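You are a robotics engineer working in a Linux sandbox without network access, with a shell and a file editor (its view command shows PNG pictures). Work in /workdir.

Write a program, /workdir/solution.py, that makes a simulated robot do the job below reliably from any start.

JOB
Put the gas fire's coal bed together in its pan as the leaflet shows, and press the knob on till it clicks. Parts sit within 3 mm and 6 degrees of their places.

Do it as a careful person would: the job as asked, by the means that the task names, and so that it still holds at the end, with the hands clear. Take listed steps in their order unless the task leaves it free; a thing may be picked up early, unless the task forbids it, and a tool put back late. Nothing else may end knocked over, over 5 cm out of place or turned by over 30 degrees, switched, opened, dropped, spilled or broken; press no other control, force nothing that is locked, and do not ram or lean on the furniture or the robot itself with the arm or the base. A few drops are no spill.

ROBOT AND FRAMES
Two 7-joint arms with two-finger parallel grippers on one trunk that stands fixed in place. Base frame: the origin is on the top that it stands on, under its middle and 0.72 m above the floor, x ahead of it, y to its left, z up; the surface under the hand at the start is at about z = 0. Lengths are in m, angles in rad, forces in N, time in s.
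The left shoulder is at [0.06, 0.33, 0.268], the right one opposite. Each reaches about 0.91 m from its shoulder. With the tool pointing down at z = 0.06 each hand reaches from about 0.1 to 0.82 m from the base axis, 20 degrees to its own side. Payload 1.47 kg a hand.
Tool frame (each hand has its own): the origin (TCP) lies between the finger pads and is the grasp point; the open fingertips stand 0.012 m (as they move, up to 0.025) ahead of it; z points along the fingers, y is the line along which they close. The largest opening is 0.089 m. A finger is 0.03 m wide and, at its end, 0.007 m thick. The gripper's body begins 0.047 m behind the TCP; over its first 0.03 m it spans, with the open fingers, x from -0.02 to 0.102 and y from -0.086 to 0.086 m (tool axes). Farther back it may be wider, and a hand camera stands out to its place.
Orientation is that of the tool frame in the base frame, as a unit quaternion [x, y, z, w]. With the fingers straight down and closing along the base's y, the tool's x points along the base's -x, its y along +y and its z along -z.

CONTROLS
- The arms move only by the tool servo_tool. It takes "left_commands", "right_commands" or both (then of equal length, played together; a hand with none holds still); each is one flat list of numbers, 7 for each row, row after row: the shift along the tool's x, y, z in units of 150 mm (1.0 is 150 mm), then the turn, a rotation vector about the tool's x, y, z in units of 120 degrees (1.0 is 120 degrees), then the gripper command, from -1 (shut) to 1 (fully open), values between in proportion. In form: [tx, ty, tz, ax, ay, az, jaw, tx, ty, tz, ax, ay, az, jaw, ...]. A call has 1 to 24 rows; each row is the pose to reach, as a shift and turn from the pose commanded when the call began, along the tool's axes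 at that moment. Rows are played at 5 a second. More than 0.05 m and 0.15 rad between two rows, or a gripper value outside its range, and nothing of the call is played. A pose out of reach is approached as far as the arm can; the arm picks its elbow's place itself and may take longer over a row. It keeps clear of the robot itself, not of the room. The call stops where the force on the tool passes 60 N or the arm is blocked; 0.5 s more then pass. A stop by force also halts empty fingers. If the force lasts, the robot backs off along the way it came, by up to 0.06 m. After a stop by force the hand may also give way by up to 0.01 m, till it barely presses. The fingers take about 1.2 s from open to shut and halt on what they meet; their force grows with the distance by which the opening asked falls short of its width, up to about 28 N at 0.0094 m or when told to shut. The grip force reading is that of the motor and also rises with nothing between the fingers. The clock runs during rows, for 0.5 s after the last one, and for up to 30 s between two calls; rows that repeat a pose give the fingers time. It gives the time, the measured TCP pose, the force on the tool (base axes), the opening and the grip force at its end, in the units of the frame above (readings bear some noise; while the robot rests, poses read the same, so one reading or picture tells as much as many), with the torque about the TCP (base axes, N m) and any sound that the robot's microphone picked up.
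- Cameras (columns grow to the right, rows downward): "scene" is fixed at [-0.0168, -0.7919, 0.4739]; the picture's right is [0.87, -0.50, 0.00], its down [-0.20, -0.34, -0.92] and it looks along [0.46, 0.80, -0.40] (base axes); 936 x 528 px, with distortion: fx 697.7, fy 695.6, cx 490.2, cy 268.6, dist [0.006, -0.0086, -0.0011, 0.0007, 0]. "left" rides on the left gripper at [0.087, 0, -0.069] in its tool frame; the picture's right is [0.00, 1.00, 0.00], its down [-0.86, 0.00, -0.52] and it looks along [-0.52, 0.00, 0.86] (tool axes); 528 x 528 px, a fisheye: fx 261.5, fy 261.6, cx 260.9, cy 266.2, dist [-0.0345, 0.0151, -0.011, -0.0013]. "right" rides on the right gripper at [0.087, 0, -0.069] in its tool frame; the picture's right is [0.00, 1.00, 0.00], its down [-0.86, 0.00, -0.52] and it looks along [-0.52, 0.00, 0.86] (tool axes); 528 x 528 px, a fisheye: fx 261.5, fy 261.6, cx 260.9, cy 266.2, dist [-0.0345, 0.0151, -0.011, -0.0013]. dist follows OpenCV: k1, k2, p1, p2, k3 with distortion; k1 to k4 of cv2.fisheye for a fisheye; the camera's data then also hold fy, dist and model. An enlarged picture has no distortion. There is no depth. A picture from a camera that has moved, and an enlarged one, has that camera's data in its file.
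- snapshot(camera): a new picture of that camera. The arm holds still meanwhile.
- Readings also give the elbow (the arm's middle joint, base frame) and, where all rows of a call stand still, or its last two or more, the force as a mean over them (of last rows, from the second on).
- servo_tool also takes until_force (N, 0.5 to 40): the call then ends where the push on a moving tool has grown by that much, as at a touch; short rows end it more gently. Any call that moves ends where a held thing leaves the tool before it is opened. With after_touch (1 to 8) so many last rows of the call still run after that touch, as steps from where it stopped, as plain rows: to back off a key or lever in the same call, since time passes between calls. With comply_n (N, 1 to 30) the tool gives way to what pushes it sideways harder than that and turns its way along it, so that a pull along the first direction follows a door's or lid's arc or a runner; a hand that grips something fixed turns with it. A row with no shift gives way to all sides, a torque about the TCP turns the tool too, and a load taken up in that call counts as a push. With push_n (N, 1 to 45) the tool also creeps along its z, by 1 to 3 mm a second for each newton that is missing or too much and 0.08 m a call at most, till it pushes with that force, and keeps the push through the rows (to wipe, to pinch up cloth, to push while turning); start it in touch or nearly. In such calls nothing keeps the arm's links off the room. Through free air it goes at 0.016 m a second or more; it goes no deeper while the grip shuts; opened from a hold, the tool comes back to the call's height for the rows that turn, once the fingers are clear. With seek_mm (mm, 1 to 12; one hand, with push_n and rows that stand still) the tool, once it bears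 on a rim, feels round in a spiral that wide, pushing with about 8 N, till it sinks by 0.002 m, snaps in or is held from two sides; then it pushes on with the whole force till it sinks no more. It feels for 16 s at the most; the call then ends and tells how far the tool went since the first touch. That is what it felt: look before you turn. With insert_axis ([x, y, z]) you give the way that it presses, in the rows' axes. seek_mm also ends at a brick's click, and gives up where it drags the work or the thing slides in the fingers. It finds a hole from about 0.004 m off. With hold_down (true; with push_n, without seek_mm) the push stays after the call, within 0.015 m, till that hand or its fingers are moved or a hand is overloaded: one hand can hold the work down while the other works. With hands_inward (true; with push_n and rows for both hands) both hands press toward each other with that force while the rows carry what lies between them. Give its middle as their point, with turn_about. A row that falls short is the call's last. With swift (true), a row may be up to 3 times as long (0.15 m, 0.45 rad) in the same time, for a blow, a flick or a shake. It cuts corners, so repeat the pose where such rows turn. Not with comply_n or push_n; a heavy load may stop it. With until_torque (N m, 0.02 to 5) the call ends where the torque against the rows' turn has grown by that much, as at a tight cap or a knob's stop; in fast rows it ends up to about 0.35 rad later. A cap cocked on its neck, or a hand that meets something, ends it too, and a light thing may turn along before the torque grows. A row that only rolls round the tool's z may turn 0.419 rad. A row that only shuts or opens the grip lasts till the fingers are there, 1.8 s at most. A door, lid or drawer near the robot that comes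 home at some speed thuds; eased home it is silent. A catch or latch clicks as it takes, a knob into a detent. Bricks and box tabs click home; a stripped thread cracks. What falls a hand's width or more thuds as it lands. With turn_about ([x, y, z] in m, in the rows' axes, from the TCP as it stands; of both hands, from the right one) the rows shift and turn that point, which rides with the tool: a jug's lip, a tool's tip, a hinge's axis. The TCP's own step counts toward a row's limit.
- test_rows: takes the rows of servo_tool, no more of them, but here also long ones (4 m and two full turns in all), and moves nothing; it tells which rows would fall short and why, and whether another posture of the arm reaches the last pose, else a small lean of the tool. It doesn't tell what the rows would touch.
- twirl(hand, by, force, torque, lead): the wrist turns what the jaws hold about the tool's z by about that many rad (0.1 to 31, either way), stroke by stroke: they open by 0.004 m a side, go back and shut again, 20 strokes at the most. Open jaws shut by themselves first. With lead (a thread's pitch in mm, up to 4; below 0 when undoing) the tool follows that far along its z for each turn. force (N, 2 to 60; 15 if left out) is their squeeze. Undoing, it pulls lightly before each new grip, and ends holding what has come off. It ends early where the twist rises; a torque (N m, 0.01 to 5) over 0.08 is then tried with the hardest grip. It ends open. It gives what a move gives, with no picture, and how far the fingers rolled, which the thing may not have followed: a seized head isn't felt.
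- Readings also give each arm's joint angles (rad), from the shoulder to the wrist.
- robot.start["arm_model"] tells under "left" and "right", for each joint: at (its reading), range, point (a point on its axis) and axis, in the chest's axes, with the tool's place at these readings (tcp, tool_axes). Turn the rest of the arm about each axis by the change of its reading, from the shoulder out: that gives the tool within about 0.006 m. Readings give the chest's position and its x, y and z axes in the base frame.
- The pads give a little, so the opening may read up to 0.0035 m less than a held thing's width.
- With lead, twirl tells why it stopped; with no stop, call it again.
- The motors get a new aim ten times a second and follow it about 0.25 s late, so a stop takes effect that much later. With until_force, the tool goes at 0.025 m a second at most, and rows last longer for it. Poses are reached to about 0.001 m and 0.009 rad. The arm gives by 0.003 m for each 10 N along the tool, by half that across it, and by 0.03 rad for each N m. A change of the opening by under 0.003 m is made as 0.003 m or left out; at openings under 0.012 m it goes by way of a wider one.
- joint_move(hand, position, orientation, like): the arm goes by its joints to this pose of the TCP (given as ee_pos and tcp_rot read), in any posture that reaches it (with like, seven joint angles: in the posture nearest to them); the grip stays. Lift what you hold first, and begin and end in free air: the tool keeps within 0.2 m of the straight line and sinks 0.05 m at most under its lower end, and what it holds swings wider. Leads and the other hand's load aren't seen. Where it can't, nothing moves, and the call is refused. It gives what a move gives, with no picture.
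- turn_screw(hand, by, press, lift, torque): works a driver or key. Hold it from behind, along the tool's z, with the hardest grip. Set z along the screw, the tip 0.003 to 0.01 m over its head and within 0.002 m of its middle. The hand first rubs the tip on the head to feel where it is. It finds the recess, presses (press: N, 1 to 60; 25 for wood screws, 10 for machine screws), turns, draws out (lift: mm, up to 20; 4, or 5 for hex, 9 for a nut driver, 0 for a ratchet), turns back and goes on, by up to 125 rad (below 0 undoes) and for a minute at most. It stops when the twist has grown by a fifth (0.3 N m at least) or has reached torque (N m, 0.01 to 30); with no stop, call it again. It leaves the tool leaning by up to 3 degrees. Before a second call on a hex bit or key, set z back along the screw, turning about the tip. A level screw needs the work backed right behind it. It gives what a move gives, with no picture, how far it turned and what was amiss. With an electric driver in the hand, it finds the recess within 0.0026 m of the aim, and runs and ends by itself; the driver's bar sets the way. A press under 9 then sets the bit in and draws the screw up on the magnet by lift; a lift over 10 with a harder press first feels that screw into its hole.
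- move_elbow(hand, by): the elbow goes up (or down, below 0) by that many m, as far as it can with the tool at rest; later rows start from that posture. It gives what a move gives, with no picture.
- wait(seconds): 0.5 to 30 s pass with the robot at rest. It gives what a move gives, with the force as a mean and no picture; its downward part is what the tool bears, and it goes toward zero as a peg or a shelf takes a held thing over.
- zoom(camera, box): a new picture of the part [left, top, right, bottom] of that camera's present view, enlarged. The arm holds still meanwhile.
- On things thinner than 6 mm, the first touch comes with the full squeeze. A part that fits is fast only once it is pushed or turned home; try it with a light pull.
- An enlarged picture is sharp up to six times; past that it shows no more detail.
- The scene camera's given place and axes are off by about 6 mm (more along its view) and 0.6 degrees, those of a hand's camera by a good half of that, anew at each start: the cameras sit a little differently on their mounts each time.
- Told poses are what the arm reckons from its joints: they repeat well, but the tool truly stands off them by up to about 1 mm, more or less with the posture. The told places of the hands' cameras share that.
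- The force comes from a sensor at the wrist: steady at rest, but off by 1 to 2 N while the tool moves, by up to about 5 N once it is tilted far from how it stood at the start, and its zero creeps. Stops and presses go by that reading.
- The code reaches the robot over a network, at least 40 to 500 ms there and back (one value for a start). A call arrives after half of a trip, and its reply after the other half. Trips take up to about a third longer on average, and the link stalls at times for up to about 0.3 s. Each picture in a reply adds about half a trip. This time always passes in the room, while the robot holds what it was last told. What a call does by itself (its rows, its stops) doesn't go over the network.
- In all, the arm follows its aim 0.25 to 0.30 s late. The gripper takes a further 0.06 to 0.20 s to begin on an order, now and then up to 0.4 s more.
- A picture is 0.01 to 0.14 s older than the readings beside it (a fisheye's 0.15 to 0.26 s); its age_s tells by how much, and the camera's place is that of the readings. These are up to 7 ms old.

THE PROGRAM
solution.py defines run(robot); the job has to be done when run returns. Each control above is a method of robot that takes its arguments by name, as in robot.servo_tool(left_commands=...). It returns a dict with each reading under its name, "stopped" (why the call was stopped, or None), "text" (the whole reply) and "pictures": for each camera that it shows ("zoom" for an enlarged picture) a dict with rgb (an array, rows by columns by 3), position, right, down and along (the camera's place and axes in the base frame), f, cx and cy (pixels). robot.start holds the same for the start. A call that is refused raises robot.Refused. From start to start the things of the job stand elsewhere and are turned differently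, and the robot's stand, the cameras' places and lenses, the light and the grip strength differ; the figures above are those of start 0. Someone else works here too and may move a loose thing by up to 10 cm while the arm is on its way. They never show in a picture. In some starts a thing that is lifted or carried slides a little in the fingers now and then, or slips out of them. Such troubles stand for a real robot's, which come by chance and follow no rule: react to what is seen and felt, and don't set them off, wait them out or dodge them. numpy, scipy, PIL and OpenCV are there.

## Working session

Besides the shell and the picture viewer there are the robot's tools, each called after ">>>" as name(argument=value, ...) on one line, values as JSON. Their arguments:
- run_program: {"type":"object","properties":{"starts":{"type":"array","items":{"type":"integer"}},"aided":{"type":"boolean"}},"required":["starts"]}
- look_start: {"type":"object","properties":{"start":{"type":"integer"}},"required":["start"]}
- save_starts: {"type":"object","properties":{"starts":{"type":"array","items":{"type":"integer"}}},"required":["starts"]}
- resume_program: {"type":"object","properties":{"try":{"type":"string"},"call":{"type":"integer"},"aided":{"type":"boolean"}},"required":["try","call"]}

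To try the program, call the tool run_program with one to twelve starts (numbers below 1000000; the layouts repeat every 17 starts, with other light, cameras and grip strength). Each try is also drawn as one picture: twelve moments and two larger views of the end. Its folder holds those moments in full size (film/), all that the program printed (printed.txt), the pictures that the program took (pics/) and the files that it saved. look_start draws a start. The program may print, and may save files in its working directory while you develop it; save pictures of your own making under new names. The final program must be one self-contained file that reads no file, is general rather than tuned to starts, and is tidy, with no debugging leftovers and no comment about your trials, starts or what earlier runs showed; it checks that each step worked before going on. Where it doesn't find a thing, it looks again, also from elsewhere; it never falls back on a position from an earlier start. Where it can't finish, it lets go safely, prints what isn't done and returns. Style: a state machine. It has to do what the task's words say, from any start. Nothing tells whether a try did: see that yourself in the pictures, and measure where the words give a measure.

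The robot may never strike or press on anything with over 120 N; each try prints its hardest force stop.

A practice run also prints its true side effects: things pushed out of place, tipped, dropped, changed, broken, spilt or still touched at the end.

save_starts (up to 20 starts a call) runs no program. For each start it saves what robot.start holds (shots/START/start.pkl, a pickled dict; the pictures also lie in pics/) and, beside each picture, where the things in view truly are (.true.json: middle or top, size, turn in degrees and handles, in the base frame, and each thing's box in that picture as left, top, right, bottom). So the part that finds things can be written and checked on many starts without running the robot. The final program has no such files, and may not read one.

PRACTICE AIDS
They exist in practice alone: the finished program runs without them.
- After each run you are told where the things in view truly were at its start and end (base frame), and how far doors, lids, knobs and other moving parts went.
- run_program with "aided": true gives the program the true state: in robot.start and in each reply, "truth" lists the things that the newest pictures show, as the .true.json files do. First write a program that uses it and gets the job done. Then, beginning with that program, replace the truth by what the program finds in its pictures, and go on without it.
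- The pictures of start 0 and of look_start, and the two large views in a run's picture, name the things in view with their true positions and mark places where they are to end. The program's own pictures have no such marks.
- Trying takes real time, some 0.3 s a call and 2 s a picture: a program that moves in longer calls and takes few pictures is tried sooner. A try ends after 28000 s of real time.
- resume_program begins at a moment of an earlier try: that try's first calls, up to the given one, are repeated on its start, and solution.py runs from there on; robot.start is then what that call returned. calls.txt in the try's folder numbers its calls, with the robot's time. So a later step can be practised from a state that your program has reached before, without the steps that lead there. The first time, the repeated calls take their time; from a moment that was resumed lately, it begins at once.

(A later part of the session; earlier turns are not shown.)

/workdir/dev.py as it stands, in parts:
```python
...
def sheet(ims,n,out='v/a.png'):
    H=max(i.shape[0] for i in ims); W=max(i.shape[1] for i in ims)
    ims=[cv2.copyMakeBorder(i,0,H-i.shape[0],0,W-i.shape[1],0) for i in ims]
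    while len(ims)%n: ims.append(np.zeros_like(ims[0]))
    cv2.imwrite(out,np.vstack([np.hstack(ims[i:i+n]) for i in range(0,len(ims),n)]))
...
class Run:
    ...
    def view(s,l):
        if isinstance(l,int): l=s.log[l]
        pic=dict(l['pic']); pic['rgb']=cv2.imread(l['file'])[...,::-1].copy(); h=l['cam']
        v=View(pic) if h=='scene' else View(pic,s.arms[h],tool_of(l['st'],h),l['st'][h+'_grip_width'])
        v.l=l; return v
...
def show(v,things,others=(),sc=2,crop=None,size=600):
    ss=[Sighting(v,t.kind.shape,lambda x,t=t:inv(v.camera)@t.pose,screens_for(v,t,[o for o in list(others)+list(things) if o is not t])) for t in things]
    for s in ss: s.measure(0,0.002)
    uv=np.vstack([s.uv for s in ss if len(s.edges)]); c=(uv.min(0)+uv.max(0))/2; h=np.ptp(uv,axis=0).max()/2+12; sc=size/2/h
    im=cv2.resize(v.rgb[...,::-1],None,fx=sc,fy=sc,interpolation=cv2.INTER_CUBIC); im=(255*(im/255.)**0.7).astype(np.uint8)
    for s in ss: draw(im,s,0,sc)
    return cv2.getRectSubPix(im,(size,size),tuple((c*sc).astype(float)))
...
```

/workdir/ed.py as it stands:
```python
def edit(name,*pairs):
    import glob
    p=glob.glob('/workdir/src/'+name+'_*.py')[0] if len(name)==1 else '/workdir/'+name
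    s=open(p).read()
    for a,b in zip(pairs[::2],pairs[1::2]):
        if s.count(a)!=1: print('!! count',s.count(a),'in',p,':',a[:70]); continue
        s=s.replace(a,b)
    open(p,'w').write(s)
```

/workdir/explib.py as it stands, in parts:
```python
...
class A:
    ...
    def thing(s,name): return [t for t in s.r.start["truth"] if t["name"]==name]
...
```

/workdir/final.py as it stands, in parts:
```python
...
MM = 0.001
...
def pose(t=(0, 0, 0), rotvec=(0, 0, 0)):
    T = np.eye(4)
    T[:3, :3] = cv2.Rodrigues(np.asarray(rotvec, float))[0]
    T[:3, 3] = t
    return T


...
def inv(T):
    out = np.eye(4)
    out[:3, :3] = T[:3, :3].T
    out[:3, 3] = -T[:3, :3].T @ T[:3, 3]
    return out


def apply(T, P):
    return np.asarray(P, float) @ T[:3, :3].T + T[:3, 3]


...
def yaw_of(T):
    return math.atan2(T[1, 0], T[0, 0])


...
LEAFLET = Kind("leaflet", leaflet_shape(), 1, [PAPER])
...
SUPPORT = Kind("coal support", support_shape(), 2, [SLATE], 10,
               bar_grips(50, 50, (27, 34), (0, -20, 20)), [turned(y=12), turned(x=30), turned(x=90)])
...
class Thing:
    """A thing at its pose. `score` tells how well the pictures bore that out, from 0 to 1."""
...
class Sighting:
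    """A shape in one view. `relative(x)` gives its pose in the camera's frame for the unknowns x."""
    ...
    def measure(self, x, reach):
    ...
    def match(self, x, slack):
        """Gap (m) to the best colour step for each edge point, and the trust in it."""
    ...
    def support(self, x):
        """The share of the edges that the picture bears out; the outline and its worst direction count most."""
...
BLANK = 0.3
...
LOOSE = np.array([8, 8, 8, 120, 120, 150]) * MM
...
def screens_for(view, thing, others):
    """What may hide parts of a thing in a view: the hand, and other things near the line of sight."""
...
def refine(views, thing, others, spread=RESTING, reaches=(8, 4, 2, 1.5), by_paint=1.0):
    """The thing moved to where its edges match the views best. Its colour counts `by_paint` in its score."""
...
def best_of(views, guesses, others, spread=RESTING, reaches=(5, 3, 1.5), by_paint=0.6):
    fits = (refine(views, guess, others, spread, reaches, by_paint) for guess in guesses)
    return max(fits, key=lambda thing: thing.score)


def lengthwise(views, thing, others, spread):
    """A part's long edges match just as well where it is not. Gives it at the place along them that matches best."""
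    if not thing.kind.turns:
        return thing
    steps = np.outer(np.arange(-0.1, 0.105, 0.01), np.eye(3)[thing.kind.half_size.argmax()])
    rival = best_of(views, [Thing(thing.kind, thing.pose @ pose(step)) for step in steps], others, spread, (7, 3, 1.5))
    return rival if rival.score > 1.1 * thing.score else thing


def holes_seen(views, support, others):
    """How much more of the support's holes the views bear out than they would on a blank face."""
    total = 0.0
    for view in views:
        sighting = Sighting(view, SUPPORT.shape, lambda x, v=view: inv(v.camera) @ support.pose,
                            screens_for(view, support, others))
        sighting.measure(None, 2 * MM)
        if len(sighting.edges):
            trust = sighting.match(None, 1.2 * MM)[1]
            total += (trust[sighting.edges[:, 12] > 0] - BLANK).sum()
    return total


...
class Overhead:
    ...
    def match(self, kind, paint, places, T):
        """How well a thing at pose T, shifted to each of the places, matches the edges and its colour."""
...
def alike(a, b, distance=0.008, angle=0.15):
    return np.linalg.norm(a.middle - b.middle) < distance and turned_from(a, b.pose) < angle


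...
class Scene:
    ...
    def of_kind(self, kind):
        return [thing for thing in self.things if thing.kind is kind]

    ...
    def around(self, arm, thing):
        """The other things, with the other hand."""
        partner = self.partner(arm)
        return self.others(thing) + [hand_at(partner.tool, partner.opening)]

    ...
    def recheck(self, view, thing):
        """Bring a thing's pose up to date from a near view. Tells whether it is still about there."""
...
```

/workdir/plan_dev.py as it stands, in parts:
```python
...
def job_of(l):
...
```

```bash
cd /workdir && python rep.py 025 > /tmp/r25.txt; grep -n "^==" /tmp/r25.txt | cut -c1-260; awk '/^== 025_start141/,0' /tmp/r25.txt | grep -v "travel failed" | cut -c1-200 | head -70; cat t25.py
```

```text
1:== 025_start128 END there is no way to take the side cheek to its place calls 463 pics 91 t 760 cpu 376  {'grasp': 5, 'insert': 3, 'lost': 2, 'look_again': 2}
36:== 025_start131 END there is no way to take the moulded coal to its place calls 1901 pics 404 t 3502 cpu 645  {'grasp': 20, 'insert': 26, 'lost': 4, 'look_again': 10, 'locate': 9, 'hand_over': 28, 'set_down
211:== 025_start140 END ok calls 812 pics 168 t 1347 cpu 217  {'grasp': 17, 'insert': 9, 'lost': 4, 'look_again': 4, 'locate': 4, 'press': 1}
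252:== 025_start141 END there is no way to take the side cheek to its place calls 374 pics 75 t 677 cpu 169  {'grasp': 5, 'insert': 6, 'lost': 2, 'look_again': 2}
265:== 025_start142 END ok calls 513 pics 100 t 774 cpu 127  {'grasp': 9, 'insert': 9, 'press': 1}
268:== 025_start143 END ok calls 886 pics 187 t 1618 cpu 259  {'grasp': 14, 'insert': 12, 'lost': 3, 'look_again': 3, 'locate': 2, 'hand_over': 5, 'set_down': 1, 'press': 1}
327:== 025_start144 END there is no way to take the moulded coal to its place calls 650 pics 133 t 1136 cpu 245  {'grasp': 11, 'insert': 7, 'lost': 3, 'look_again': 4, 'locate': 1, 'hand_over': 1}
352:== 025_start146 END there is no way to take the moulded coal to its place calls 511 pics 103 t 896 cpu 236  {'grasp': 9, 'insert': 7, 'lost': 1, 'look_again': 2, 'locate': 1}
== 025_start141 END there is no way to take the side cheek to its place calls 374 pics 75 t 677 cpu 169  {'grasp': 5, 'insert': 6, 'lost': 2, 'look_again': 2}
   carry coal support | DROP coal support share 0.01 at [265. 214. 72.] call 191
   carry coal support | not held 0.0
   lost coal support | TRUTH [([0.263, 0.216, 0.016], [0.2, 0.05, 0.05], -22.0, 0)]
   look_again coal supp | HUNT coal support coal support 0.83 at [263. 215. 15.] lean 0 err [ 0.2 -0.6 -0.7] tilt 0/0 dyaw -0
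   insert coal support | -> release miss 3
   carry side cheek | DROP side cheek share 0.38 at [ 355. -443. 158.] call 292
   carry side cheek | not held 0.0
   lost side cheek | TRUTH [([0.286, -0.318, 0.015], [0.014, 0.104, 0.1], -13.0, 69), ([0.231, -0.58, 0.049], [0.014, 0.104, 0.1], -86.0, 0)]
   look_again side chee | closer side cheek 0.76 at [ 286. -318. 15.] lean 69 err [0.3 0.1 0.4] tilt 69/69 dyaw -1 call 325
   look_again side chee | HUNT side cheek side cheek 0.76 at [ 286. -318. 15.] lean 69 err [0.3 0.1 0.4] tilt 69/69 dyaw -1
== 025_start142 END ok calls 513 pics 100 t 774 cpu 127  {'grasp': 9, 'insert': 9, 'press': 1}
   take_stock call 66 | closer cheek rack 0.50 at [ 221. -446. 3.] lean 0 err [ 0.7 -1.5 -0.6] tilt 0/0 dyaw -0 call 77
   press valve knob | push 45 left [0.3418, 0.2385, 0.0835] [0.991, -0.131, 0.0, -0.003] [0.2, 0.0, 45.4]
== 025_start143 END ok calls 886 pics 187 t 1618 cpu 259  {'grasp': 14, 'insert': 12, 'lost': 3, 'look_again': 3, 'locate': 2, 'hand_over': 5, 'set_down': 1, 'press': 1}
   carry side cheek | DROP side cheek share 0.30 at [ 280. -444. 166.] call 252
   carry side cheek | not held 0.0
   lost side cheek | TRUTH [([0.38, 0.132, 0.068], [0.014, 0.104, 0.1], -96.0, 0), ([0.324, -0.47, 0.007], [0.014, 0.104, 0.1], 146.0, 90)]
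   look_again side chee | closer side cheek 0.81 at [ 323. -470. 5.] lean 90 err [-0.6 -0. -1.8] tilt 90/90 dyaw 26 call 285
   look_again side chee | HUNT side cheek side cheek 0.81 at [ 323. -470. 5.] lean 90 err [-0.6 -0. -1.8] tilt 90/90 dyaw 26
   carry side cheek | GOAL hand 40.9 yaw 162 tilt 45
   hand_over side cheek | held 0.52 slid [ 2.8 -0.9 0.4] [ 0.7 4.4 -0.9] err [ 0.9 -10.6 4.7] tilt 44/49 dyaw 26
   hand_over side cheek | held 0.56 slid [ 2.9 -0.9 0.4] [ 0.8 3.5 -1. ] err [ 1.1 -11.2 4.2] tilt 45/49 dyaw 24
   hand_over side cheek | recheck False err [ 1.1 -11.2 4.2] tilt 45/49 dyaw 25
   hand_over side cheek | held 0.52 slid [ 3.8 -0.9 0. ] [ 0.5 2.8 -1.1] err [ 0.5 -10.7 4.4] tilt 45/49 dyaw 24
   carry side cheek | GOAL hand 40.8 yaw 167 tilt 45
   hand_over side cheek | held 0.60 slid [ 7.3 -0.7 -0.1] [ 0.9 -1.7 -0.1] err [-0.2 -7.5 3.4] tilt 47/50 dyaw 20
   hand_over side cheek | held 0.60 slid [ 7.9 -0.3 0.2] [ 0.7 -2.8 0.4] err [-0.7 -6.5 4.2] tilt 47/50 dyaw 18
   hand_over side cheek | recheck False err [-0.7 -6.5 4.2] tilt 47/50 dyaw 18
   hand_over side cheek | held 0.61 slid [ 8. -0.1 0.3] [ 0.7 -3.2 0.6] err [-0.4 -6.2 4.2] tilt 47/50 dyaw 19
   carry side cheek | GOAL hand 41.0 yaw 159 tilt 46
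   hand_over side cheek | held 0.59 slid [ 8.1 -0.3 0.5] [ 0.9 -4.5 0.4] err [ 0.1 -6.1 2.8] tilt 47/49 dyaw 17
   hand_over side cheek | held 0.60 slid [ 8.1 -0.1 0.5] [ 0.8 -4.7 0.4] err [ 0.3 -6. 2.8] tilt 47/50 dyaw 17
   hand_over side cheek | recheck False err [ 0.3 -6. 2.8] tilt 47/50 dyaw 17
   hand_over side cheek | held 0.60 slid [ 8. -0. 0.6] [ 0.8 -4.8 0.4] err [ 0.5 -5.8 3.7] tilt 47/50 dyaw 18
   carry side cheek | GOAL hand 41.0 yaw 157 tilt 46
   hand_over side cheek | held 0.63 slid [ 8. -0.5 0.6] [ 1.1 -5.2 0.5] err [ 0.1 -5.9 3.2] tilt 47/49 dyaw 17
   hand_over side cheek | held 0.60 slid [ 7.8 -0.5 0.6] [ 1.1 -5. 0.4] err [ 0.1 -7.1 3.2] tilt 47/49 dyaw 19
   hand_over side cheek | recheck False err [ 0.1 -7.1 3.2] tilt 47/50 dyaw 19
   hand_over side cheek | held 0.59 slid [ 8. -0.4 0.6] [ 1. -5.4 0.5] err [ 0.3 -6.8 3.2] tilt 47/50 dyaw 19
   carry side cheek | GOAL table 163.7 yaw 91 tilt 62
   locate side cheek | closer side cheek 0.75 at [170. -62. 5.] lean 90 err [-0.3 -0.6 -1.8] tilt 90/90 dyaw 120 call 383
   carry side cheek | GOAL hand 40.9 yaw 163 tilt 45
   carry moulded coal | DROP moulded coal share 0.88 at [387. -57. 180.] call 562
   carry moulded coal | not held 0.0
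   lost moulded coal | TRUTH [([0.394, 0.007, 0.087], [0.047, 0.047, 0.042], -97.0, 0), ([0.304, -0.078, 0.07], [0.047, 0.047, 0.042], -62.0, 128), ([0.401, 0.07, 0.087], [0.047, 0.04
   look_again moulded c | closer moulded coal 0.63 at [303. -78. 77.] lean 3 err [-0.8 -0.1 7.4] tilt 3/128 dyaw -176 call 593
   look_again moulded c | HUNT moulded coal moulded coal 0.63 at [303. -78. 77.] lean 3 err [-0.8 -0.1 7.4] tilt 3/128 dyaw -176
   lift moulded coal | held 0.71 slid [ 0.4 -1.5 7.2] [ 1.6 -7.3 0.2] err [0.9 0.6 1.6] tilt 5/128 dyaw -175
   align moulded coal | held 0.67 slid [-0.5 -1.3 9.1] [ 3.2 -9.7 -5.6] err [-1.9 -0.4 -0.9] tilt 2/123 dyaw -165
   align moulded coal | held 0.69 slid [-0.8 -1.3 9. ] [ 2.7 -7.6 -2.3] err [-1.4 -0.4 -1.2] tilt 2/122 dyaw -166
   align moulded coal | held 0.66 slid [ 2.3 -1.1 4.9] [ 1.3 -9.1 -4.4] err [-1.6 0.1 4.4] tilt 3/123 dyaw -166
   align moulded coal | held 0.69 slid [ 1.6 -1.1 5.2] [ 1.6 -8.7 -4.1] err [-1.1 0.3 3.9] tilt 1/122 dyaw -164
   align moulded coal | held 0.69 slid [-1.4 -1.1 9.4] [ 2.5 -6.3 0.9] err [-1.8 0.2 -1.1] tilt 3/123 dyaw -169
   align moulded coal | held 0.66 slid [-1.4 -1.3 9.7] [ 2. -7.4 -5.4] err [-0.8 -0.4 -1.9] tilt 3/124 dyaw -167
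   align moulded coal | held 0.70 slid [-2.2 -1.4 10.9] [ 1.2 -5.9 0.8] err [-1.6 -0.5 -2.9] tilt 2/124 dyaw -171
   align moulded coal | held 0.70 slid [-1.6 -1.4 10.2] [ 1.9 -6.6 -4.3] err [-1.8 -0.7 -2.6] tilt 2/125 dyaw -168
   check moulded coal | sits False moulded coal 0.54 [-3.9 -0.1 6.3] 11.6 deg err [ 0.2 -1. 4. ] tilt 12/129 dyaw -158
   lift moulded coal | held 0.63 slid [-1.4 0.9 2.7] [-1.8 -4.2 -4. ] err [-0.5 -0.3 -3.9] tilt 5/129 dyaw -98
   align moulded coal | held 0.63 slid [-0.5 0.6 1.8] [-2.7 7.6 1.1] err [-0.5 -0.3 -3.9] tilt 12/125 dyaw -97
   align moulded coal | held 0.58 slid [0.2 0.8 2.1] [-1.7 3.6 -0.8] err [-1.8 -0.9 -3.9] tilt 4/136 dyaw -101
   align moulded coal | held 0.62 slid [-0.4 1.1 0.5] [-1.7 14.6 -0.2] err [ 1.2 0.9 -1.8] tilt 11/132 dyaw -99
   align moulded coal | held 0.63 slid [0. 1. 1.6] [-1.6 7.4 -2.3] err [-0.5 -0.6 -3.6] tilt 7/143 dyaw -103
   carry valve knob | DROP valve knob share 0.39 at [223. 121. 155.] call 721
   carry valve knob | HEARD thud call 722
   carry valve knob | not held 0.0
   lost valve knob | TRUTH [([0.215, 0.123, 0.011], [0.034, 0.034, 0.022], 158.0, 0)]
   look_again valve kno | HUNT valve knob valve knob 0.94 at [215. 123. 9.] lean 0 err [-0.4 -0.3 -1.6] tilt 0/0 dyaw -158
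   inspect call 749 | sits True moulded coal 0.48 [ 0.7 0.8 -0.3] 0.0 deg err [-0.3 0.5 -2.3] tilt 0/136 dyaw -101
   press valve knob | push 45 left [0.3252, 0.193, 0.0899] [0.966, -0.26, -0.001, -0.001] [-0.3, -1.8, 44.3]
from plan_dev import *
R=Run('020_start131'); job,sc,cur=job_of(R.log[-1])
k=sc.of_kind(KNOB)[0]; print(k.middle,lean_of(k.pose),[a.shoulder for a in job.arms])
P=Planner(sc,k,job.seat(8))
for p in P.picks[:20]:
    T=k.pose@p.grip.tool; g=P.seatings(p.arm,p.grip)
    print(p.arm.name,round(p.cost,1),lean_deg(T),p.arm.polar(T),round(p.arm.from_column(T),3),p.opening,[round(x.cost,1) for x in g[:1]])
print(len(P.picks))
```

```bash
cd /workdir && cat dev.py | head -60; ls runs | tail -10; ls runs/025_start144 runs/025_start144/film
```

```text
import pickle,glob,sys
for f in sorted(glob.glob('/workdir/src/[a-d]_*.py')): exec(compile(open(f).read(),f,'exec'))
np.set_printoptions(precision=3,suppress=True,linewidth=170)
def tool_of(st,h): return pose(st[h+'_ee_pos'],Rotation.from_quat(st[h+'_tcp_rot']).as_rotvec())
def overlay(s,x,sc=1.0,reach=0.002):
    s.measure(x,reach)
    im=cv2.resize(s.view.rgb[...,::-1],None,fx=sc,fy=sc,interpolation=cv2.INTER_CUBIC)
    return draw(im,s,x,sc)
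def draw(im,s,x,sc=1.0):
    if len(s.edges):
        gap,tr=s.match(x,0.6*MM)
        for u,t in zip(s.uv,tr):
            cv2.circle(im,(int((u[0]+.5)*sc*16-8),int((u[1]+.5)*sc*16-8)),14,(0,255,0) if t>0.4 else (255,0,255),-1,cv2.LINE_AA,4)
    return im
def sheet(ims,n,out='v/a.png'):
    H=max(i.shape[0] for i in ims); W=max(i.shape[1] for i in ims)
    ims=[cv2.copyMakeBorder(i,0,H-i.shape[0],0,W-i.shape[1],0) for i in ims]
    while len(ims)%n: ims.append(np.zeros_like(ims[0]))
    cv2.imwrite(out,np.vstack([np.hstack(ims[i:i+n]) for i in range(0,len(ims),n)]))
def rectify(view,rel,xs,ys,res,plane=lambda X,Y:np.stack([X,Y,0*X],-1),grid=10):
    X,Y=np.meshgrid(np.arange(xs[0],xs[1],res),np.arange(ys[1],ys[0],-res))
    uv=view.project(apply(rel,plane(X,Y)*MM))
    im=view.sample(uv,view.rgb)[...,::-1].copy()
    for x in np.arange(math.ceil(xs[0]/grid)*grid,xs[1],grid):
        c=int(round((x-xs[0])/res)); cv2.putText(im,f'{x:g}',(c-8,10),0,0.35,(0,255,255))
        for y in np.arange(math.ceil(ys[0]/grid)*grid,ys[1],grid):
            cv2.drawMarker(im,(c,int(round((ys[1]-y)/res))),(0,255,255),0,5)
    for y in np.arange(math.ceil(ys[0]/grid)*grid,ys[1],grid): cv2.putText(im,f'{y:g}',(0,int((ys[1]-y)/res)+4),0,0.35,(0,255,255))
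    return im
KINDS={k.name:k for k in (PAN,RACK,STAND,PLAQUE,SUPPORT,CHEEK,FRET,COAL,KNOB)}; KINDS["gas fire leaflet"]=LEAFLET
def from_truth(t):
    k=KINDS[t["name"]]; T=flat(t["centre"][0],t["centre"][1],t["foot_top_z"][0],math.radians(t["yaw"]))
    return T@pose((0.03,0,0)) if k is PAN else T
class FakeArm:
    def __init__(s,name): s.name=name; s.mount=np.eye(4); s.grey=0
class Run:
    def __init__(s,d):
        s.d=d if d.startswith('runs') else glob.glob('runs/'+d)[0]; s.log=pickle.load(open(s.d+'/log.pkl','rb')); s.arms={h:FakeArm(h) for h in('left','right')}
        fs=[f for f in sorted(glob.glob(s.d+'/pics/*.png'),key=lambda f:int(f.split('/')[-1].split('_')[0])) if not f.split('/')[-1].startswith('000')]
        if len(fs)!=len(s.log): print('count mismatch',s.d,len(fs),len(s.log))
        for l,f in zip(s.log,fs): l['file']=f
    def view(s,l):
        if isinstance(l,int): l=s.log[l]
        pic=dict(l['pic']); pic['rgb']=cv2.imread(l['file'])[...,::-1].copy(); h=l['cam']
        v=View(pic) if h=='scene' else View(pic,s.arms[h],tool_of(l['st'],h),l['st'][h+'_grip_width'])
        v.l=l; return v
    def views(s,tag): return [s.view(l) for l in s.log if l['tag'].startswith(tag)]
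def truths(v,kind=None): return [Thing(KINDS[t['name']],from_truth(t)) for t in v.l['truth'] if t['name'] in KINDS and (kind is None or KINDS[t['name']] is kind)]
def mounted(d):
    R=Run(d); M=pickle.load(open('mounts.pkl','rb'))
    for h,a in R.arms.items(): a.mount=M.get((R.d,h),np.eye(4)); a.pan=M.get((R.d,h,'pan'))
    return R
def show(v,things,others=(),sc=2,crop=None,size=600):
    ss=[Sighting(v,t.kind.shape,lambda x,t=t:inv(v.camera)@t.pose,screens_for(v,t,[o for o in list(others)+list(things) if o is not t])) for t in things]
    for s in ss: s.measure(0,0.002)
    uv=np.vstack([s.uv for s in ss if len(s.edges)]); c=(uv.min(0)+uv.max(0))/2; h=np.ptp(uv,axis=0).max()/2+12; sc=size/2/h
    im=cv2.resize(v.rgb[...,::-1],None,fx=sc,fy=sc,interpolation=cv2.INTER_CUBIC); im=(255*(im/255.)**0.7).astype(np.uint8)
    for s in ss: draw(im,s,0,sc)
    return cv2.getRectSubPix(im,(size,size),tuple((c*sc).astype(float)))
def levelled(d):
023_start128
024_start131
025_start128
025_start131
025_start140
025_start141
025_start142
025_start143
025_start144
025_start146
runs/025_start144:
calls.txt
dev.txt
film
film.png
log.pkl
pics
printed.txt
solution.py

runs/025_start144/film:
00_0s.png
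01_44s.png
02_89s.png
03_117s.png
04_168s.png
05_263s.png
06_366s.png
07_504s.png
08_710s.png
09_846s.png
10_988s.png
11_1136s.png
```

```bash
cd /workdir && cat > t31.py <<'E'
from plan_dev import *
ims=[]
for d in ('025_start131','025_start144','025_start146','025_start141','025_start128'):
    R=Run(d); job,sc,cur=job_of(R.log[-1]); R.arms={a.name:a for a in job.arms}
    v=R.view(-1); im=v.rgb[...,::-1].copy(); cv2.putText(im,d,(5,20),0,0.6,(0,255,255),2); ims.append(im)
    print(d,[ (t['name'],np.round(apply(inv(sc.pan.pose),t['centre'])*1000),t['tilt']) for t in R.log[-1]['truth'] if 'coal' in t['name'] or 'cheek' in t['name']], np.round((inv(sc.pan.pose)@sc.of_kind(LEAFLET)[0].pose)[:3,3]*1000), np.degrees(yaw_of(inv(sc.pan.pose)@sc.of_kind(LEAFLET)[0].pose)))
sheet(ims,3)
E
python t31.py
```

```text
025_start131 [('coal support', array([-0., 42., 50.]), 0), ('moulded coal', array([-71., 116.,  22.]), 66), ('moulded coal', array([-63.,  42.,  88.]), 0), ('moulded coal', array([-0., 42., 88.]), 0), ('side cheek', array([-123.,   16.,   69.]), 0), ('side cheek', array([121.,  17.,  69.]), 0)] [-80. 230.   0.] 12.982577716358685
025_start144 [('coal support', array([ 2., 43., 46.]), 0), ('moulded coal', array([ 96., 107.,  25.]), 89), ('moulded coal', array([ 1., 43., 84.]), 0), ('moulded coal', array([-61.,  43.,  84.]), 0), ('side cheek', array([123.,  18.,  65.]), 0), ('side cheek', array([-120.,   17.,   65.]), 0), ('cheek rack', array([ 354., -215.,    8.]), 0)] [ 76. 212.  -3.] -3.865890283268122
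025_start146 [('coal support', array([ 2., 42., 48.]), 0), ('moulded coal', array([ 87., 107.,  19.]), 75), ('moulded coal', array([-63.,  43.,  86.]), 0), ('moulded coal', array([ 2., 42., 86.]), 0), ('side cheek', array([-120.,   17.,   67.]), 0), ('side cheek', array([124.,  17.,  67.]), 0)] [-45. 231.  -1.] -3.6663731225120344
025_start141 [('coal support', array([-1., 42., 50.]), 0), ('moulded coal', array([207., 106.,  22.]), 0), ('moulded coal', array([264.,  34.,  22.]), 0), ('moulded coal', array([366.,  52.,  22.]), 0), ('side cheek', array([ 147., -143.,   25.]), 69), ('side cheek', array([-123.,   17.,   69.]), 0)] [-60. 222.   2.] -4.597750153125055
025_start128 [('coal support', array([-0., 43., 51.]), 0), ('moulded coal', array([215.,  31.,  23.]), 0), ('moulded coal', array([306.,  23.,  23.]), 0), ('moulded coal', array([371., 144.,  23.]), 0), ('side cheek', array([  41., -407.,    9.]), 90), ('side cheek', array([-122.,   17.,   70.]), 0)] [ 34. 227.   3.] -12.481277989259173
```

View /workdir/v/a.png

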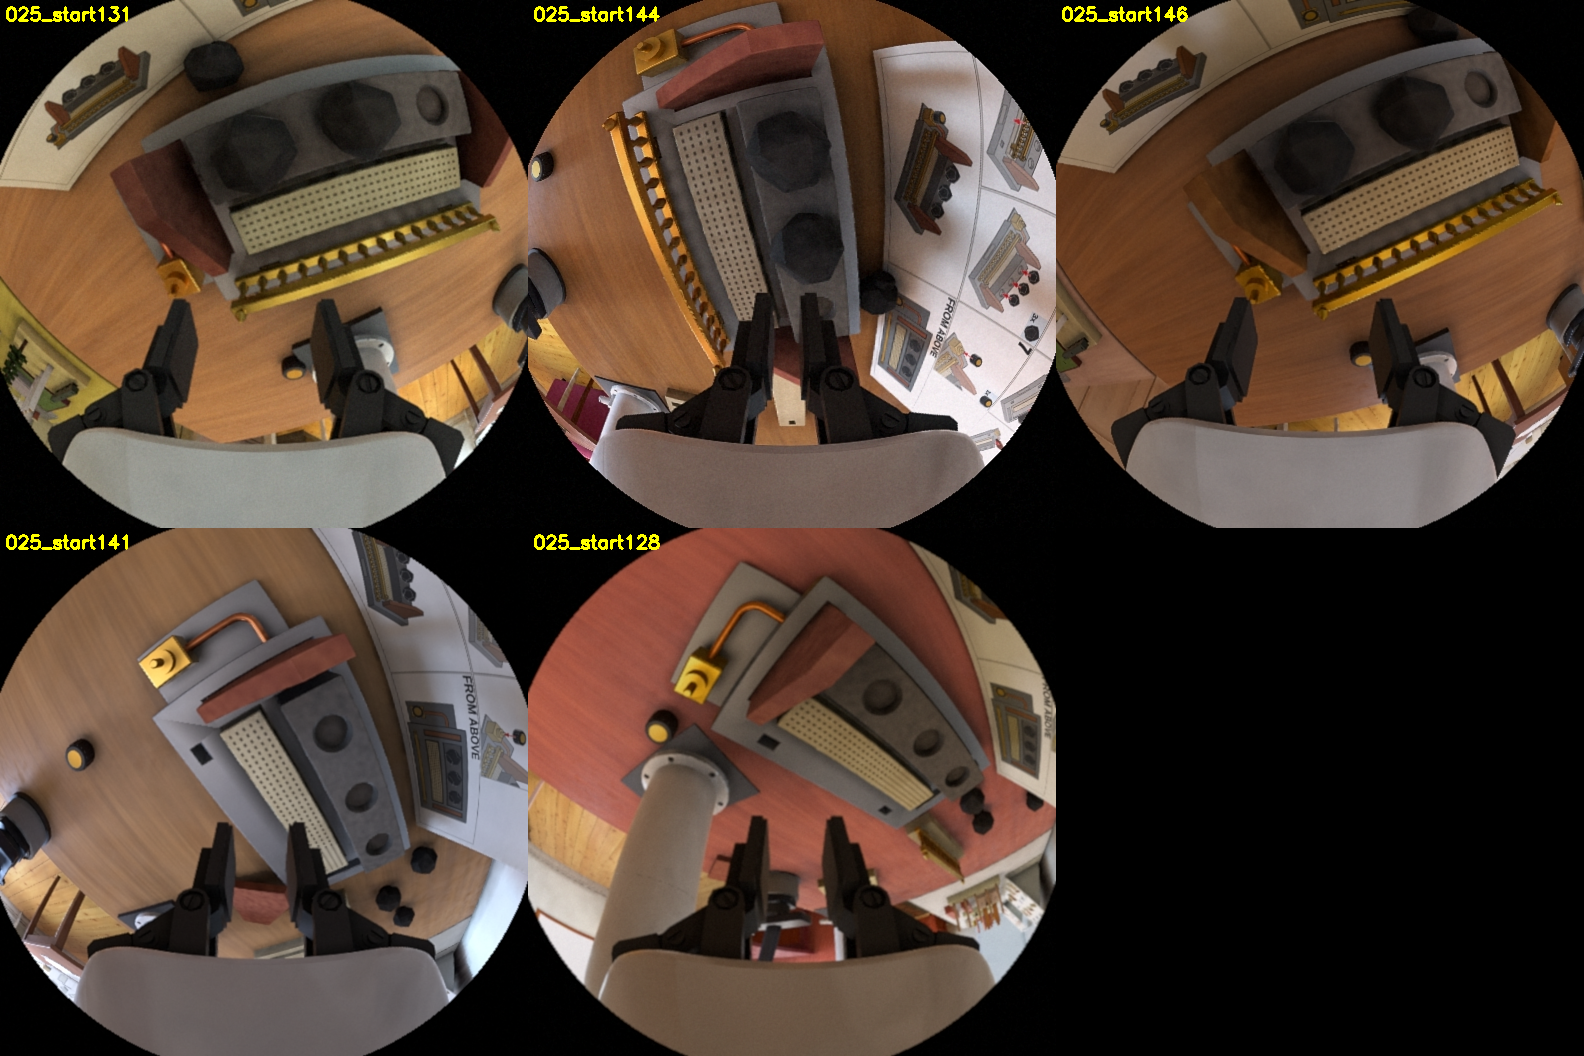

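```bash
cd /workdir && grep -n -A14 -m2 "^hand_over brass" runs/025_start131/dev.txt | cut -c1-170; grep -n -B12 -A3 "^align brass" runs/025_start131/dev.txt | head -30 | cut -c1-170; grep -h "sits True moulded" runs/0{19,20,25}*/dev.txt | awk '{print $5}' | sort | uniq -c | awk '{printf "%s:%s ",$2,$1}'
```

```text
238:hand_over brass fret call 484 t 886 cpu 196
239-    held 0.84 slid [ 0.   0.5 -0.1] [ 0.9 -0.6 -0.2] err [-0.4  1.5 -0.6] tilt 46/44 dyaw 0
240-    held 0.86 slid [-0.1  0.4 -0.2] [ 0.8 -0.5 -0.1] err [-0.5  1.5 -0.5] tilt 46/44 dyaw 0
241-    recheck True err [-0.8 -0.2 -0.5] tilt 44/44 dyaw 0
242-    recheck True err [-78.9  10.7  10.5] tilt 45/44 dyaw 0
243-    TAKE FAILED left 0.0299
244-    held 0.84 slid [-0.1  0.5 -0.1] [ 0.9 -0.5 -0.1] err [-0.5  1.6 -0.6] tilt 46/44 dyaw 0
245-carry brass fret call 505 t 927 cpu 199
246-    GOAL hand 38.9 yaw -89 tilt 46
247:hand_over brass fret call 507 t 930 cpu 199
248-    held 0.84 slid [ 0.5  0.5 -0.8] [ 0.9 -0.2 -0.2] err [-0.1  1.1 -0.2] tilt 46/44 dyaw -1
249-    held 0.86 slid [ 0.3  0.5 -0.8] [ 0.8 -0.2 -0.2] err [-0.2  1.2 -0.2] tilt 46/44 dyaw -1
250-    recheck True err [-1.4  0.9  0.9] tilt 45/44 dyaw -1
251-    recheck True err [-60.3   6.6   7.8] tilt 46/44 dyaw -1
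252-    TAKE FAILED left 0.0299
253-    held 0.85 slid [ 0.3  0.5 -0.6] [ 0.7 -0.  -0.2] err [-0.2  1.2 -0.4] tilt 46/44 dyaw -1
254-carry brass fret call 528 t 971 cpu 202
255-    GOAL hand 39.0 yaw -90 tilt 46
256-hand_over brass fret call 530 t 974 cpu 202
257-    held 0.84 slid [-0.2  0.8  0.3] [ 0.6 -0.3 -0.1] err [-0.5  1.7 -1. ] tilt 46/44 dyaw -1
258-    held 0.87 slid [ 0.   0.7 -0.3] [ 0.7 -0.4 -0. ] err [-0.2  1.3 -0.5] tilt 46/44 dyaw -1
259-    recheck True err [-1.1  1.4  0.7] tilt 45/44 dyaw -1
260-    recheck True err [-39.2   6.6   6.7] tilt 46/44 dyaw -1
261-    TAKE FAILED left 0.0299
576-    TAKE FAILED left 0.0299
577-    held 0.86 slid [ 0.4  0.2 -1.1] [ 0.3 -0.4  0.2] err [-0.8  1.3  0.4] tilt 46/46 dyaw -0
578-carry brass fret call 1427 t 2759 cpu 538
579-    GOAL hand 38.9 yaw -89 tilt 46
580-hand_over brass fret call 1429 t 2762 cpu 539
581-    held 0.86 slid [ 0.4  0.2 -1.1] [ 0.2 -0.4  0.1] err [-0.8  1.3  0.4] tilt 46/46 dyaw -0
582-    held 0.88 slid [ 0.3  0.2 -1. ] [ 0.2 -0.4  0.2] err [-0.9  1.3  0.4] tilt 46/46 dyaw -0
583-    recheck True err [-60.5   4.1   3.8] tilt 45/46 dyaw 1
584-    recheck True err [-58.7   5.5   5.8] tilt 46/47 dyaw 2
585-    held 0.68 slid [-0.4 -0.3 -0.3] [ 0.1 -1.   0. ] err [-60.5   3.7   4.3] tilt 45/46 dyaw 1
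586-carry brass fret call 1451 t 2800 cpu 542
587-    GOAL seat 0.5 yaw -0 tilt 0
588:align brass fret call 1454 t 2808 cpu 542
589-    held 0.64 slid [-2.  -0.2 -0.8] [-0.1 -6.3 -0.1] err [ -8.7 -54.7  -2.4] tilt 5/2 dyaw 0
590-    pan True 0.85 err [-0.5  0.8 -1.3] tilt 0/0 dyaw -0
591-    held 0.60 slid [-5.4 -0.2 -1.2] [-0.  -5.6 -0.1] err [ -8.4 -51.7   1.8] tilt 0/6 dyaw 0
--
611-    TAKE FAILED left 0.0299
612-locate brass fret call 1506 t 2894 cpu 553
613-    closer brass fret 0.69 at [274. 326.  55.] lean 5 err [-1.1 -0.1  1.1] tilt 5/5 dyaw -0 call 1519
614-CHOSE brass fret left step 4 cost 1.6 lean 17 width 0.010 open 0.030
615-approach brass fret call 1520 t 2912 cpu 556
616-    recheck True err [-1.3 -0.8  1.1] tilt 5/5 dyaw -0
617-grasp brass fret call 1524 t 2920 cpu 556
618-    recheck True err [-1.5 -1.7  0.2] tilt 5/5 dyaw -0
619-lift brass fret call 1529 t 2928 cpu 556
620-    held 0.86 slid [0.2 0.  3.5] [ 0.1  0.3 -0.3] err [-0.2 -1.5 -2.1] tilt 5/4 dyaw 0
621-carry brass fret call 1532 t 2931 cpu 557
622-    GOAL seat 0.6 yaw 180 tilt 0
623:align brass fret call 1535 t 2942 cpu 557
0.48:1 0.50:1 0.54:1 0.57:1 0.60:1 0.62:1 0.63:2 0.64:1 0.65:4 0.66:1 0.67:2 0.68:1 0.69:1 0.70:1 0.71:2 0.72:2 0.73:2 0.74:4 0.75:9 0.76:4 0.77:2 0.78:8 0.79:8 0.80:11 0.81:2 0.82:4 0.83:10 0.84:11 0.85:4 0.86:3 0.87:5 0.88:8 0.89:4 0.90:3 0.91:2 0.92:1 0.93:1 0.94:2 
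```

```bash
cd /workdir && sed -n 75,181p src/c_view.py; cat > t32.py <<'E'
from plan_dev import *
R=Run('025_start131')
idx=[i for i,l in enumerate(R.log) if 484<l['n']<505]
ims=[]
for i in idx:
    l=R.log[i]; job,sc,cur=job_of(l); R.arms={a.name:a for a in job.arms}; v=R.view(i)
    if l['cam']=='left':
        oth=sc.around(v.arm,cur); a=best_of([v],[cur],oth,LOOSE*0.35); b=lengthwise([v],a,oth,LOOSE*0.35); print(i,a.score,b.score,(b.middle-a.middle)*1000)
        ims+=[show(v,[a],oth,size=520),show(v,[b],oth,size=520)]
sheet(ims[2:],2)
E
python t32.py
```

```text
    keep &= np.abs((e[:, 3:6] * sight).sum(1)) < 0.985
    seen = apply(relative, e[:, :3])
    keep &= (seen[:, 2] > 0.01) & view.shows(view.project(seen))
    index = np.flatnonzero(keep)
    index = index[~shape.hides(eye, e[index, :3] + 0.7 * MM * sight[index], -0.05 * MM)]
    for other, other_relative in screens:
        back = inv(other_relative)
        towards = apply(back @ relative, e[index, :3] + 2.5 * MM * sight[index])
        index = index[~other.hides(back[:3, 3], towards, 0.8 * MM)]
    return e[index], outline[index]


def edge_pixels(view, edges, relative):
    """Pixel, unit normal in the picture and pixels per metre of each edge point."""
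    seen = apply(relative, edges[:, :3])
    uv = view.project(seen)
    along = unit(view.project(seen + 0.2 * MM * edges[:, 3:6] @ relative[:3, :3].T) - uv)
    depth = np.linalg.norm(seen, axis=1) if view.model == "fisheye" else seen[:, 2]
    return uv, np.c_[-along[:, 1], along[:, 0]], view.f[0] / depth


def edge_peaks(view, uv, normal, reach, pitch, merge, count=3):
    """The strongest colour steps across each edge point: offsets in pixels and strengths.

    Each is read on five lines, as many pixels apart as `pitch` says, of which `merge` makes one."""
    half = int(np.clip(math.ceil(reach), 3, 60)) + 1
    steps = np.arange(-half, half + 1.0)
    along = np.c_[normal[:, 1], -normal[:, 0]] * pitch[:, None]
    line = uv[:, None] + steps[None, :, None] * normal[:, None]
    profile = merge([view.sample(line + i * along[:, None]) for i in range(-2, 3)], axis=0)
    strength = np.linalg.norm(profile[:, 2:] - profile[:, :-2], axis=2) / 2
    left, mid, right = strength[:, :-2], strength[:, 1:-1], strength[:, 2:]
    peak = np.where((mid > left) & (mid >= right), mid, 0.0)
    offset = steps[2:-2] + 0.5 * (left - right) / np.minimum(left - 2 * mid + right, -1e-6)
    best = np.argsort(-peak, axis=1)[:, :count]
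    return np.take_along_axis(offset, best, 1), np.take_along_axis(peak, best, 1)


class Sighting:
    """A shape in one view. `relative(x)` gives its pose in the camera's frame for the unknowns x."""

    def __init__(self, view, shape, relative, screens=(), weight=1.0):
        self.view, self.shape, self.relative, self.screens, self.weight = view, shape, relative, screens, weight

    def measure(self, x, reach):
        relative = self.relative(x)
        self.edges, self.outline = visible_edges(self.view, self.shape, relative, self.screens)
        if len(self.edges):
            self.uv, self.normal, self.scale = edge_pixels(self.view, self.edges, relative)
            reach, pitch = reach * self.scale.max() + 2, np.maximum(1.5, 0.5 * self.shape.spacing * self.scale)
            merge = np.max if self.shape.pitted else np.mean
            self.offsets, self.strength = edge_peaks(self.view, self.uv, self.normal, reach, pitch, merge)

    def moved(self, x):
        """How far each edge point has gone across its edge since it was measured, in pixels."""
        uv = self.view.project(apply(self.relative(x), self.edges[:, :3]))
        return ((uv - self.uv) * self.normal).sum(1)

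    def match(self, x, slack):
        """Gap (m) to the best colour step for each edge point, and the trust in it."""
        gaps = (self.offsets - self.moved(x)[:, None]) / self.scale[:, None]
        slack = np.hypot(slack, 0.7 / self.scale)[:, None]
        clear = self.strength ** 2 / (self.strength ** 2 + 0.018 ** 2)
        trust = clear * np.exp(-0.5 * (gaps / slack) ** 2)
        best = np.argmax(trust * np.sqrt(self.strength), axis=1)[:, None]
        return np.take_along_axis(gaps, best, 1)[:, 0], np.take_along_axis(trust, best, 1)[:, 0]

    def support(self, x):
        """The share of the edges that the picture bears out; the outline and its worst direction count most."""
        trust = self.match(x, 0.6 * MM)[1] * (1.15 if self.shape.shiny else 1.0)
        weight = self.edges[:, 13] * np.where(self.outline, 1.0, 0.4)
        angles = np.arange(12) * math.pi / 12
        facing = (self.normal @ [np.cos(angles), np.sin(angles)]) ** 6 * weight[:, None]
        overall = trust @ weight / weight.sum()
        return math.sqrt(overall * ((trust @ facing + overall) / (facing.sum(axis=0) + 1)).min())


class Fit:
    """Least squares over edge matches, from coarse to fine. The unknowns start at 0 with the given spreads."""

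    def __init__(self, sightings, spread, reaches=(6, 3, 1.5), start=None):
        spread = np.asarray(spread, float)
        self.x = np.zeros(len(spread)) if start is None else np.array(start, float)
        self.spread = spread
        for reach in np.array(reaches) * MM:
            for s in sightings:
                s.measure(self.x, reach)
            seen = [s for s in sightings if len(s.edges)]
            slopes = [self.slope(s) for s in seen]
            for slack in (0.6 * reach, 0.45 * reach, 0.3 * reach, 0.3 * reach):
                self.step(seen, slopes, slack)
        self.score = sum(s.support(self.x) * s.edges[:, 13].sum() for s in seen)
        self.score /= sum(s.edges[:, 13].sum() for s in seen) + 1e-9

    def slope(self, s):
        base = s.moved(self.x)
        return np.stack([s.moved(self.x + 1e-5 * d) - base for d in np.eye(len(self.x))], 1) / 1e-5 / s.scale[:, None]

    def step(self, seen, slopes, slack):
        H, g = np.diag(self.spread ** -2.0), -self.x / self.spread ** 2
        for s, J in zip(seen, slopes):
            gap, trust = s.match(self.x, slack)
            w = s.weight * trust * s.edges[:, 13] / ((0.8 * MM) ** 2 + (1.5 / s.scale) ** 2)
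            H = H + J.T @ (J * w[:, None])
            g = g + J.T @ (w * gap)
        self.x = self.x + np.linalg.solve(H, g)
        self.spread_left = np.sqrt(np.diag(np.linalg.inv(H)))
92 0.7897318982198464 0.7897318982198464 [0. 0. 0.]
93 0.7310630163959576 1.0061439676112156 [-78.157  11.95   11.105]
```

View /workdir/v/a.png

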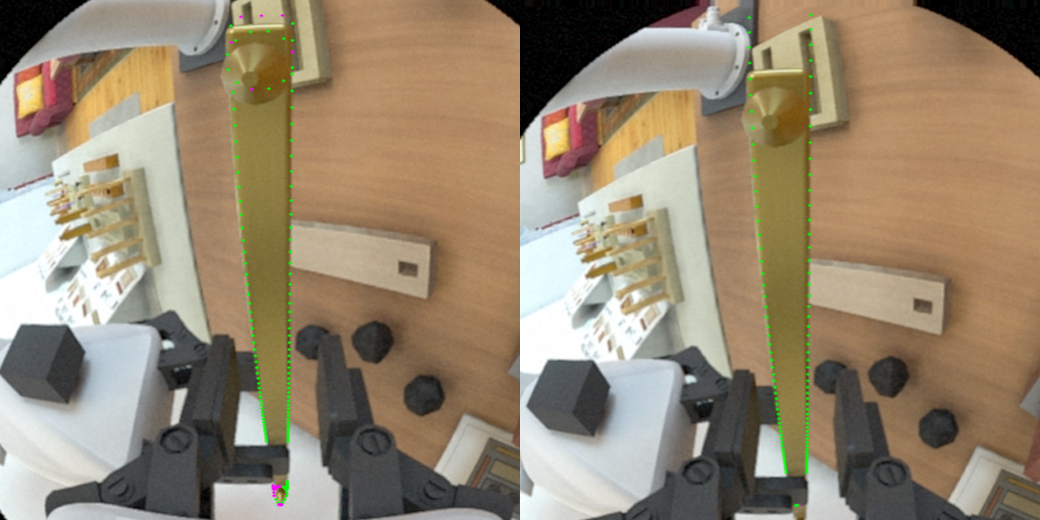

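```bash
cd /workdir && grep -l lengthwise t*.py; python - <<'E'
from ed import edit
edit('d','''def lengthwise(views, thing, others, spread):
    """A part's long edges match just as well where it is not. Gives it at the place along them that matches best."""
    if not thing.kind.turns:
        return thing
    steps = np.outer(np.arange(-0.1, 0.105, 0.01), np.eye(3)[thing.kind.half_size.argmax()])
    rival = best_of(views, [Thing(thing.kind, thing.pose @ pose(step)) for step in steps], others, spread, (7, 3, 1.5))
    return rival if rival.score > 1.1 * thing.score else thing


def holes_seen(views, support, others):
    """How much more of the support's holes the views bear out than they would on a blank face."""
    total = 0.0
    for view in views:
        sighting = Sighting(view, SUPPORT.shape, lambda x, v=view: inv(v.camera) @ support.pose,
                            screens_for(view, support, others))
        sighting.measure(None, 2 * MM)
        if len(sighting.edges):
            trust = sighting.match(None, 1.2 * MM)[1]
            total += (trust[sighting.edges[:, 12] > 0] - BLANK).sum()
    return total
''','''def borne_out(views, thing, others, weigh):
    """How much more of some of a thing's edges the views bear out than they would on a blank face."""
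    total = 0.0
    for view in views:
        sighting = Sighting(view, thing.kind.shape, lambda x, v=view: inv(v.camera) @ thing.pose,
                            screens_for(view, thing, others))
        sighting.measure(None, 2 * MM)
        if len(sighting.edges):
            total += (sighting.match(None, 1.2 * MM)[1] - BLANK) @ weigh(sighting.edges)
    return total


def holes_seen(views, support, others):
    return borne_out(views, support, others, lambda edges: edges[:, 12])


def lengthwise(views, thing, others, spread):
    """A part's long edges match just as well where it is not. Gives it at the place along them that matches best."""
    def ends_seen(part):
        return borne_out(views, part, others, lambda edges: edges[:, 13] * (np.abs(edges[:, 3:6] @ along) < 0.9))

    if not thing.kind.turns:
        return thing
    along = np.eye(3)[thing.kind.half_size.argmax()]
    rivals = [refine(views, Thing(thing.kind, thing.pose @ pose(step * along)), others, spread, (7, 3, 1.5), 0.6)
              for step in np.arange(-0.1, 0.105, 0.01)]
    better = [rival for rival in rivals if rival.score > 1.1 * thing.score and ends_seen(rival) > ends_seen(thing)]
    return max(better, key=lambda rival: rival.score, default=thing)
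''')
E
cat > t33.py <<'E'
# lengthwise: at each approach/grasp view, start from the true place and from shifted places
from plan_dev import *
import sys,collections
out=collections.defaultdict(list)
for d in sorted(glob.glob('runs/020_*'))[:8]+['runs/025_start131']:
    R=Run(d)
    for i,l in enumerate(R.log):
        if not (l['tag'].startswith(('grasp','approach')) or (l['tag'].startswith('hand_over brass') and l['n']<560 and l['cam']=='left')) or l['n']>600: continue
        job,sc,cur=job_of(l)
        if not cur.kind.turns: continue
        R.arms={a.name:a for a in job.arms}; v=R.view(i); home=cur.pose.copy()
        ok=sc.recheck(v,cur); true=cur.pose.copy(); tr=min((np.linalg.norm(cur.middle-t['centre']) for t in l['truth'] if t['name']==cur.kind.name),default=0)
        res=['ok' if ok and tr<0.005 else 'BAD0']
        if res[0]!='ok': print(d,i,l['tag'],ok,tr)
        for s in (-0.06,0.03):
            cur.pose=true@pose(s*np.eye(3)[cur.kind.half_size.argmax()]); ex=Thing(cur.kind,cur.pose); ok=sc.recheck(v,cur)
            res.append('lost' if not ok else 'found' if alike(cur,Thing(cur.kind,true),0.004) else 'FOOLED' if alike(cur,ex,0.004,0.1) else 'other')
        out[l['tag']]+=res
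for k,v in out.items(): print(k,dict(collections.Counter(v)))
E
time python t33.py
```

```text
t32.py
runs/020_start131 38 approach coal support False 0.06901692625637613
runs/020_start134 58 approach brass fret True 0.00895147662293481
runs/020_start134 59 approach brass fret True 0.009106788738287174
runs/020_start134 60 grasp brass fret True 0.009129406280298376
approach burner plaque {'ok': 9, 'found': 18}
grasp burner plaque {'ok': 9, 'found': 18}
approach coal support {'ok': 9, 'found': 18, 'BAD0': 1, 'lost': 2}
grasp coal support {'ok': 9, 'found': 18}
approach side cheek {'ok': 21, 'found': 41, 'lost': 1}
grasp side cheek {'ok': 21, 'other': 3, 'found': 35, 'lost': 4}
approach brass fret {'ok': 11, 'found': 24, 'BAD0': 2, 'other': 2}
grasp brass fret {'ok': 11, 'found': 19, 'other': 5, 'BAD0': 1}
hand_over brass fret {'ok': 6, 'other': 4, 'FOOLED': 4, 'found': 4}
real	1m26.524s
user	1m26.204s
sys	0m0.098s
```

```bash
cd /workdir && for d in runs/0{0,1}*_* runs/02[0-4]_*; do [ -f $d/dev.txt ] && ! grep -q DROP $d/dev.txt && echo $d; done > /tmp/nat.txt; wc -l < /tmp/nat.txt; for d in $(cat /tmp/nat.txt); do grep -H -B4 -A1 "^lost" $d/dev.txt | grep -E "STOPPED|TRUTH|^[^ ]*[-:](lift|carry|align|insert)" | sed 's/dev.txt//; s/runs.//' | cut -c1-190; done
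```

```text
33
014_start118/-carry side cheek call 217 t 363 cpu 51
014_start118/-      STOPPED call 219 stopped in row 5 (left hand): the held thing left the tool; the commanded pose is now the measured o
014_start120/-      STOPPED call 226 stopped in row 3 (left hand): the held thing left the tool; the commanded pose is now the measured o
014_start124/-align moulded coal call 347 t 592 cpu 57
014_start126/-      STOPPED call 100 stopped in row 3 (left hand): the held thing left the tool; the commanded pose is now the measured o
014_start126/-      STOPPED call 139 stopped in row 2 (left hand): the held thing left the tool; the commanded pose is now the measured o
018_start118/-      STOPPED call 293 stopped in row 4 (left hand): the held thing left the tool; the commanded pose is now the measured o
018_start118/-    TRUTH [([0.336, 0.595, 0.016], [0.2, 0.05, 0.05], 36.0, 0)]
019_start118/-      STOPPED call 228 stopped in row 5 (left hand): the held thing left the tool; the commanded pose is now the measured o
019_start118/-    TRUTH [([0.301, 0.674, 0.016], [0.2, 0.05, 0.05], 32.0, 0)]
```

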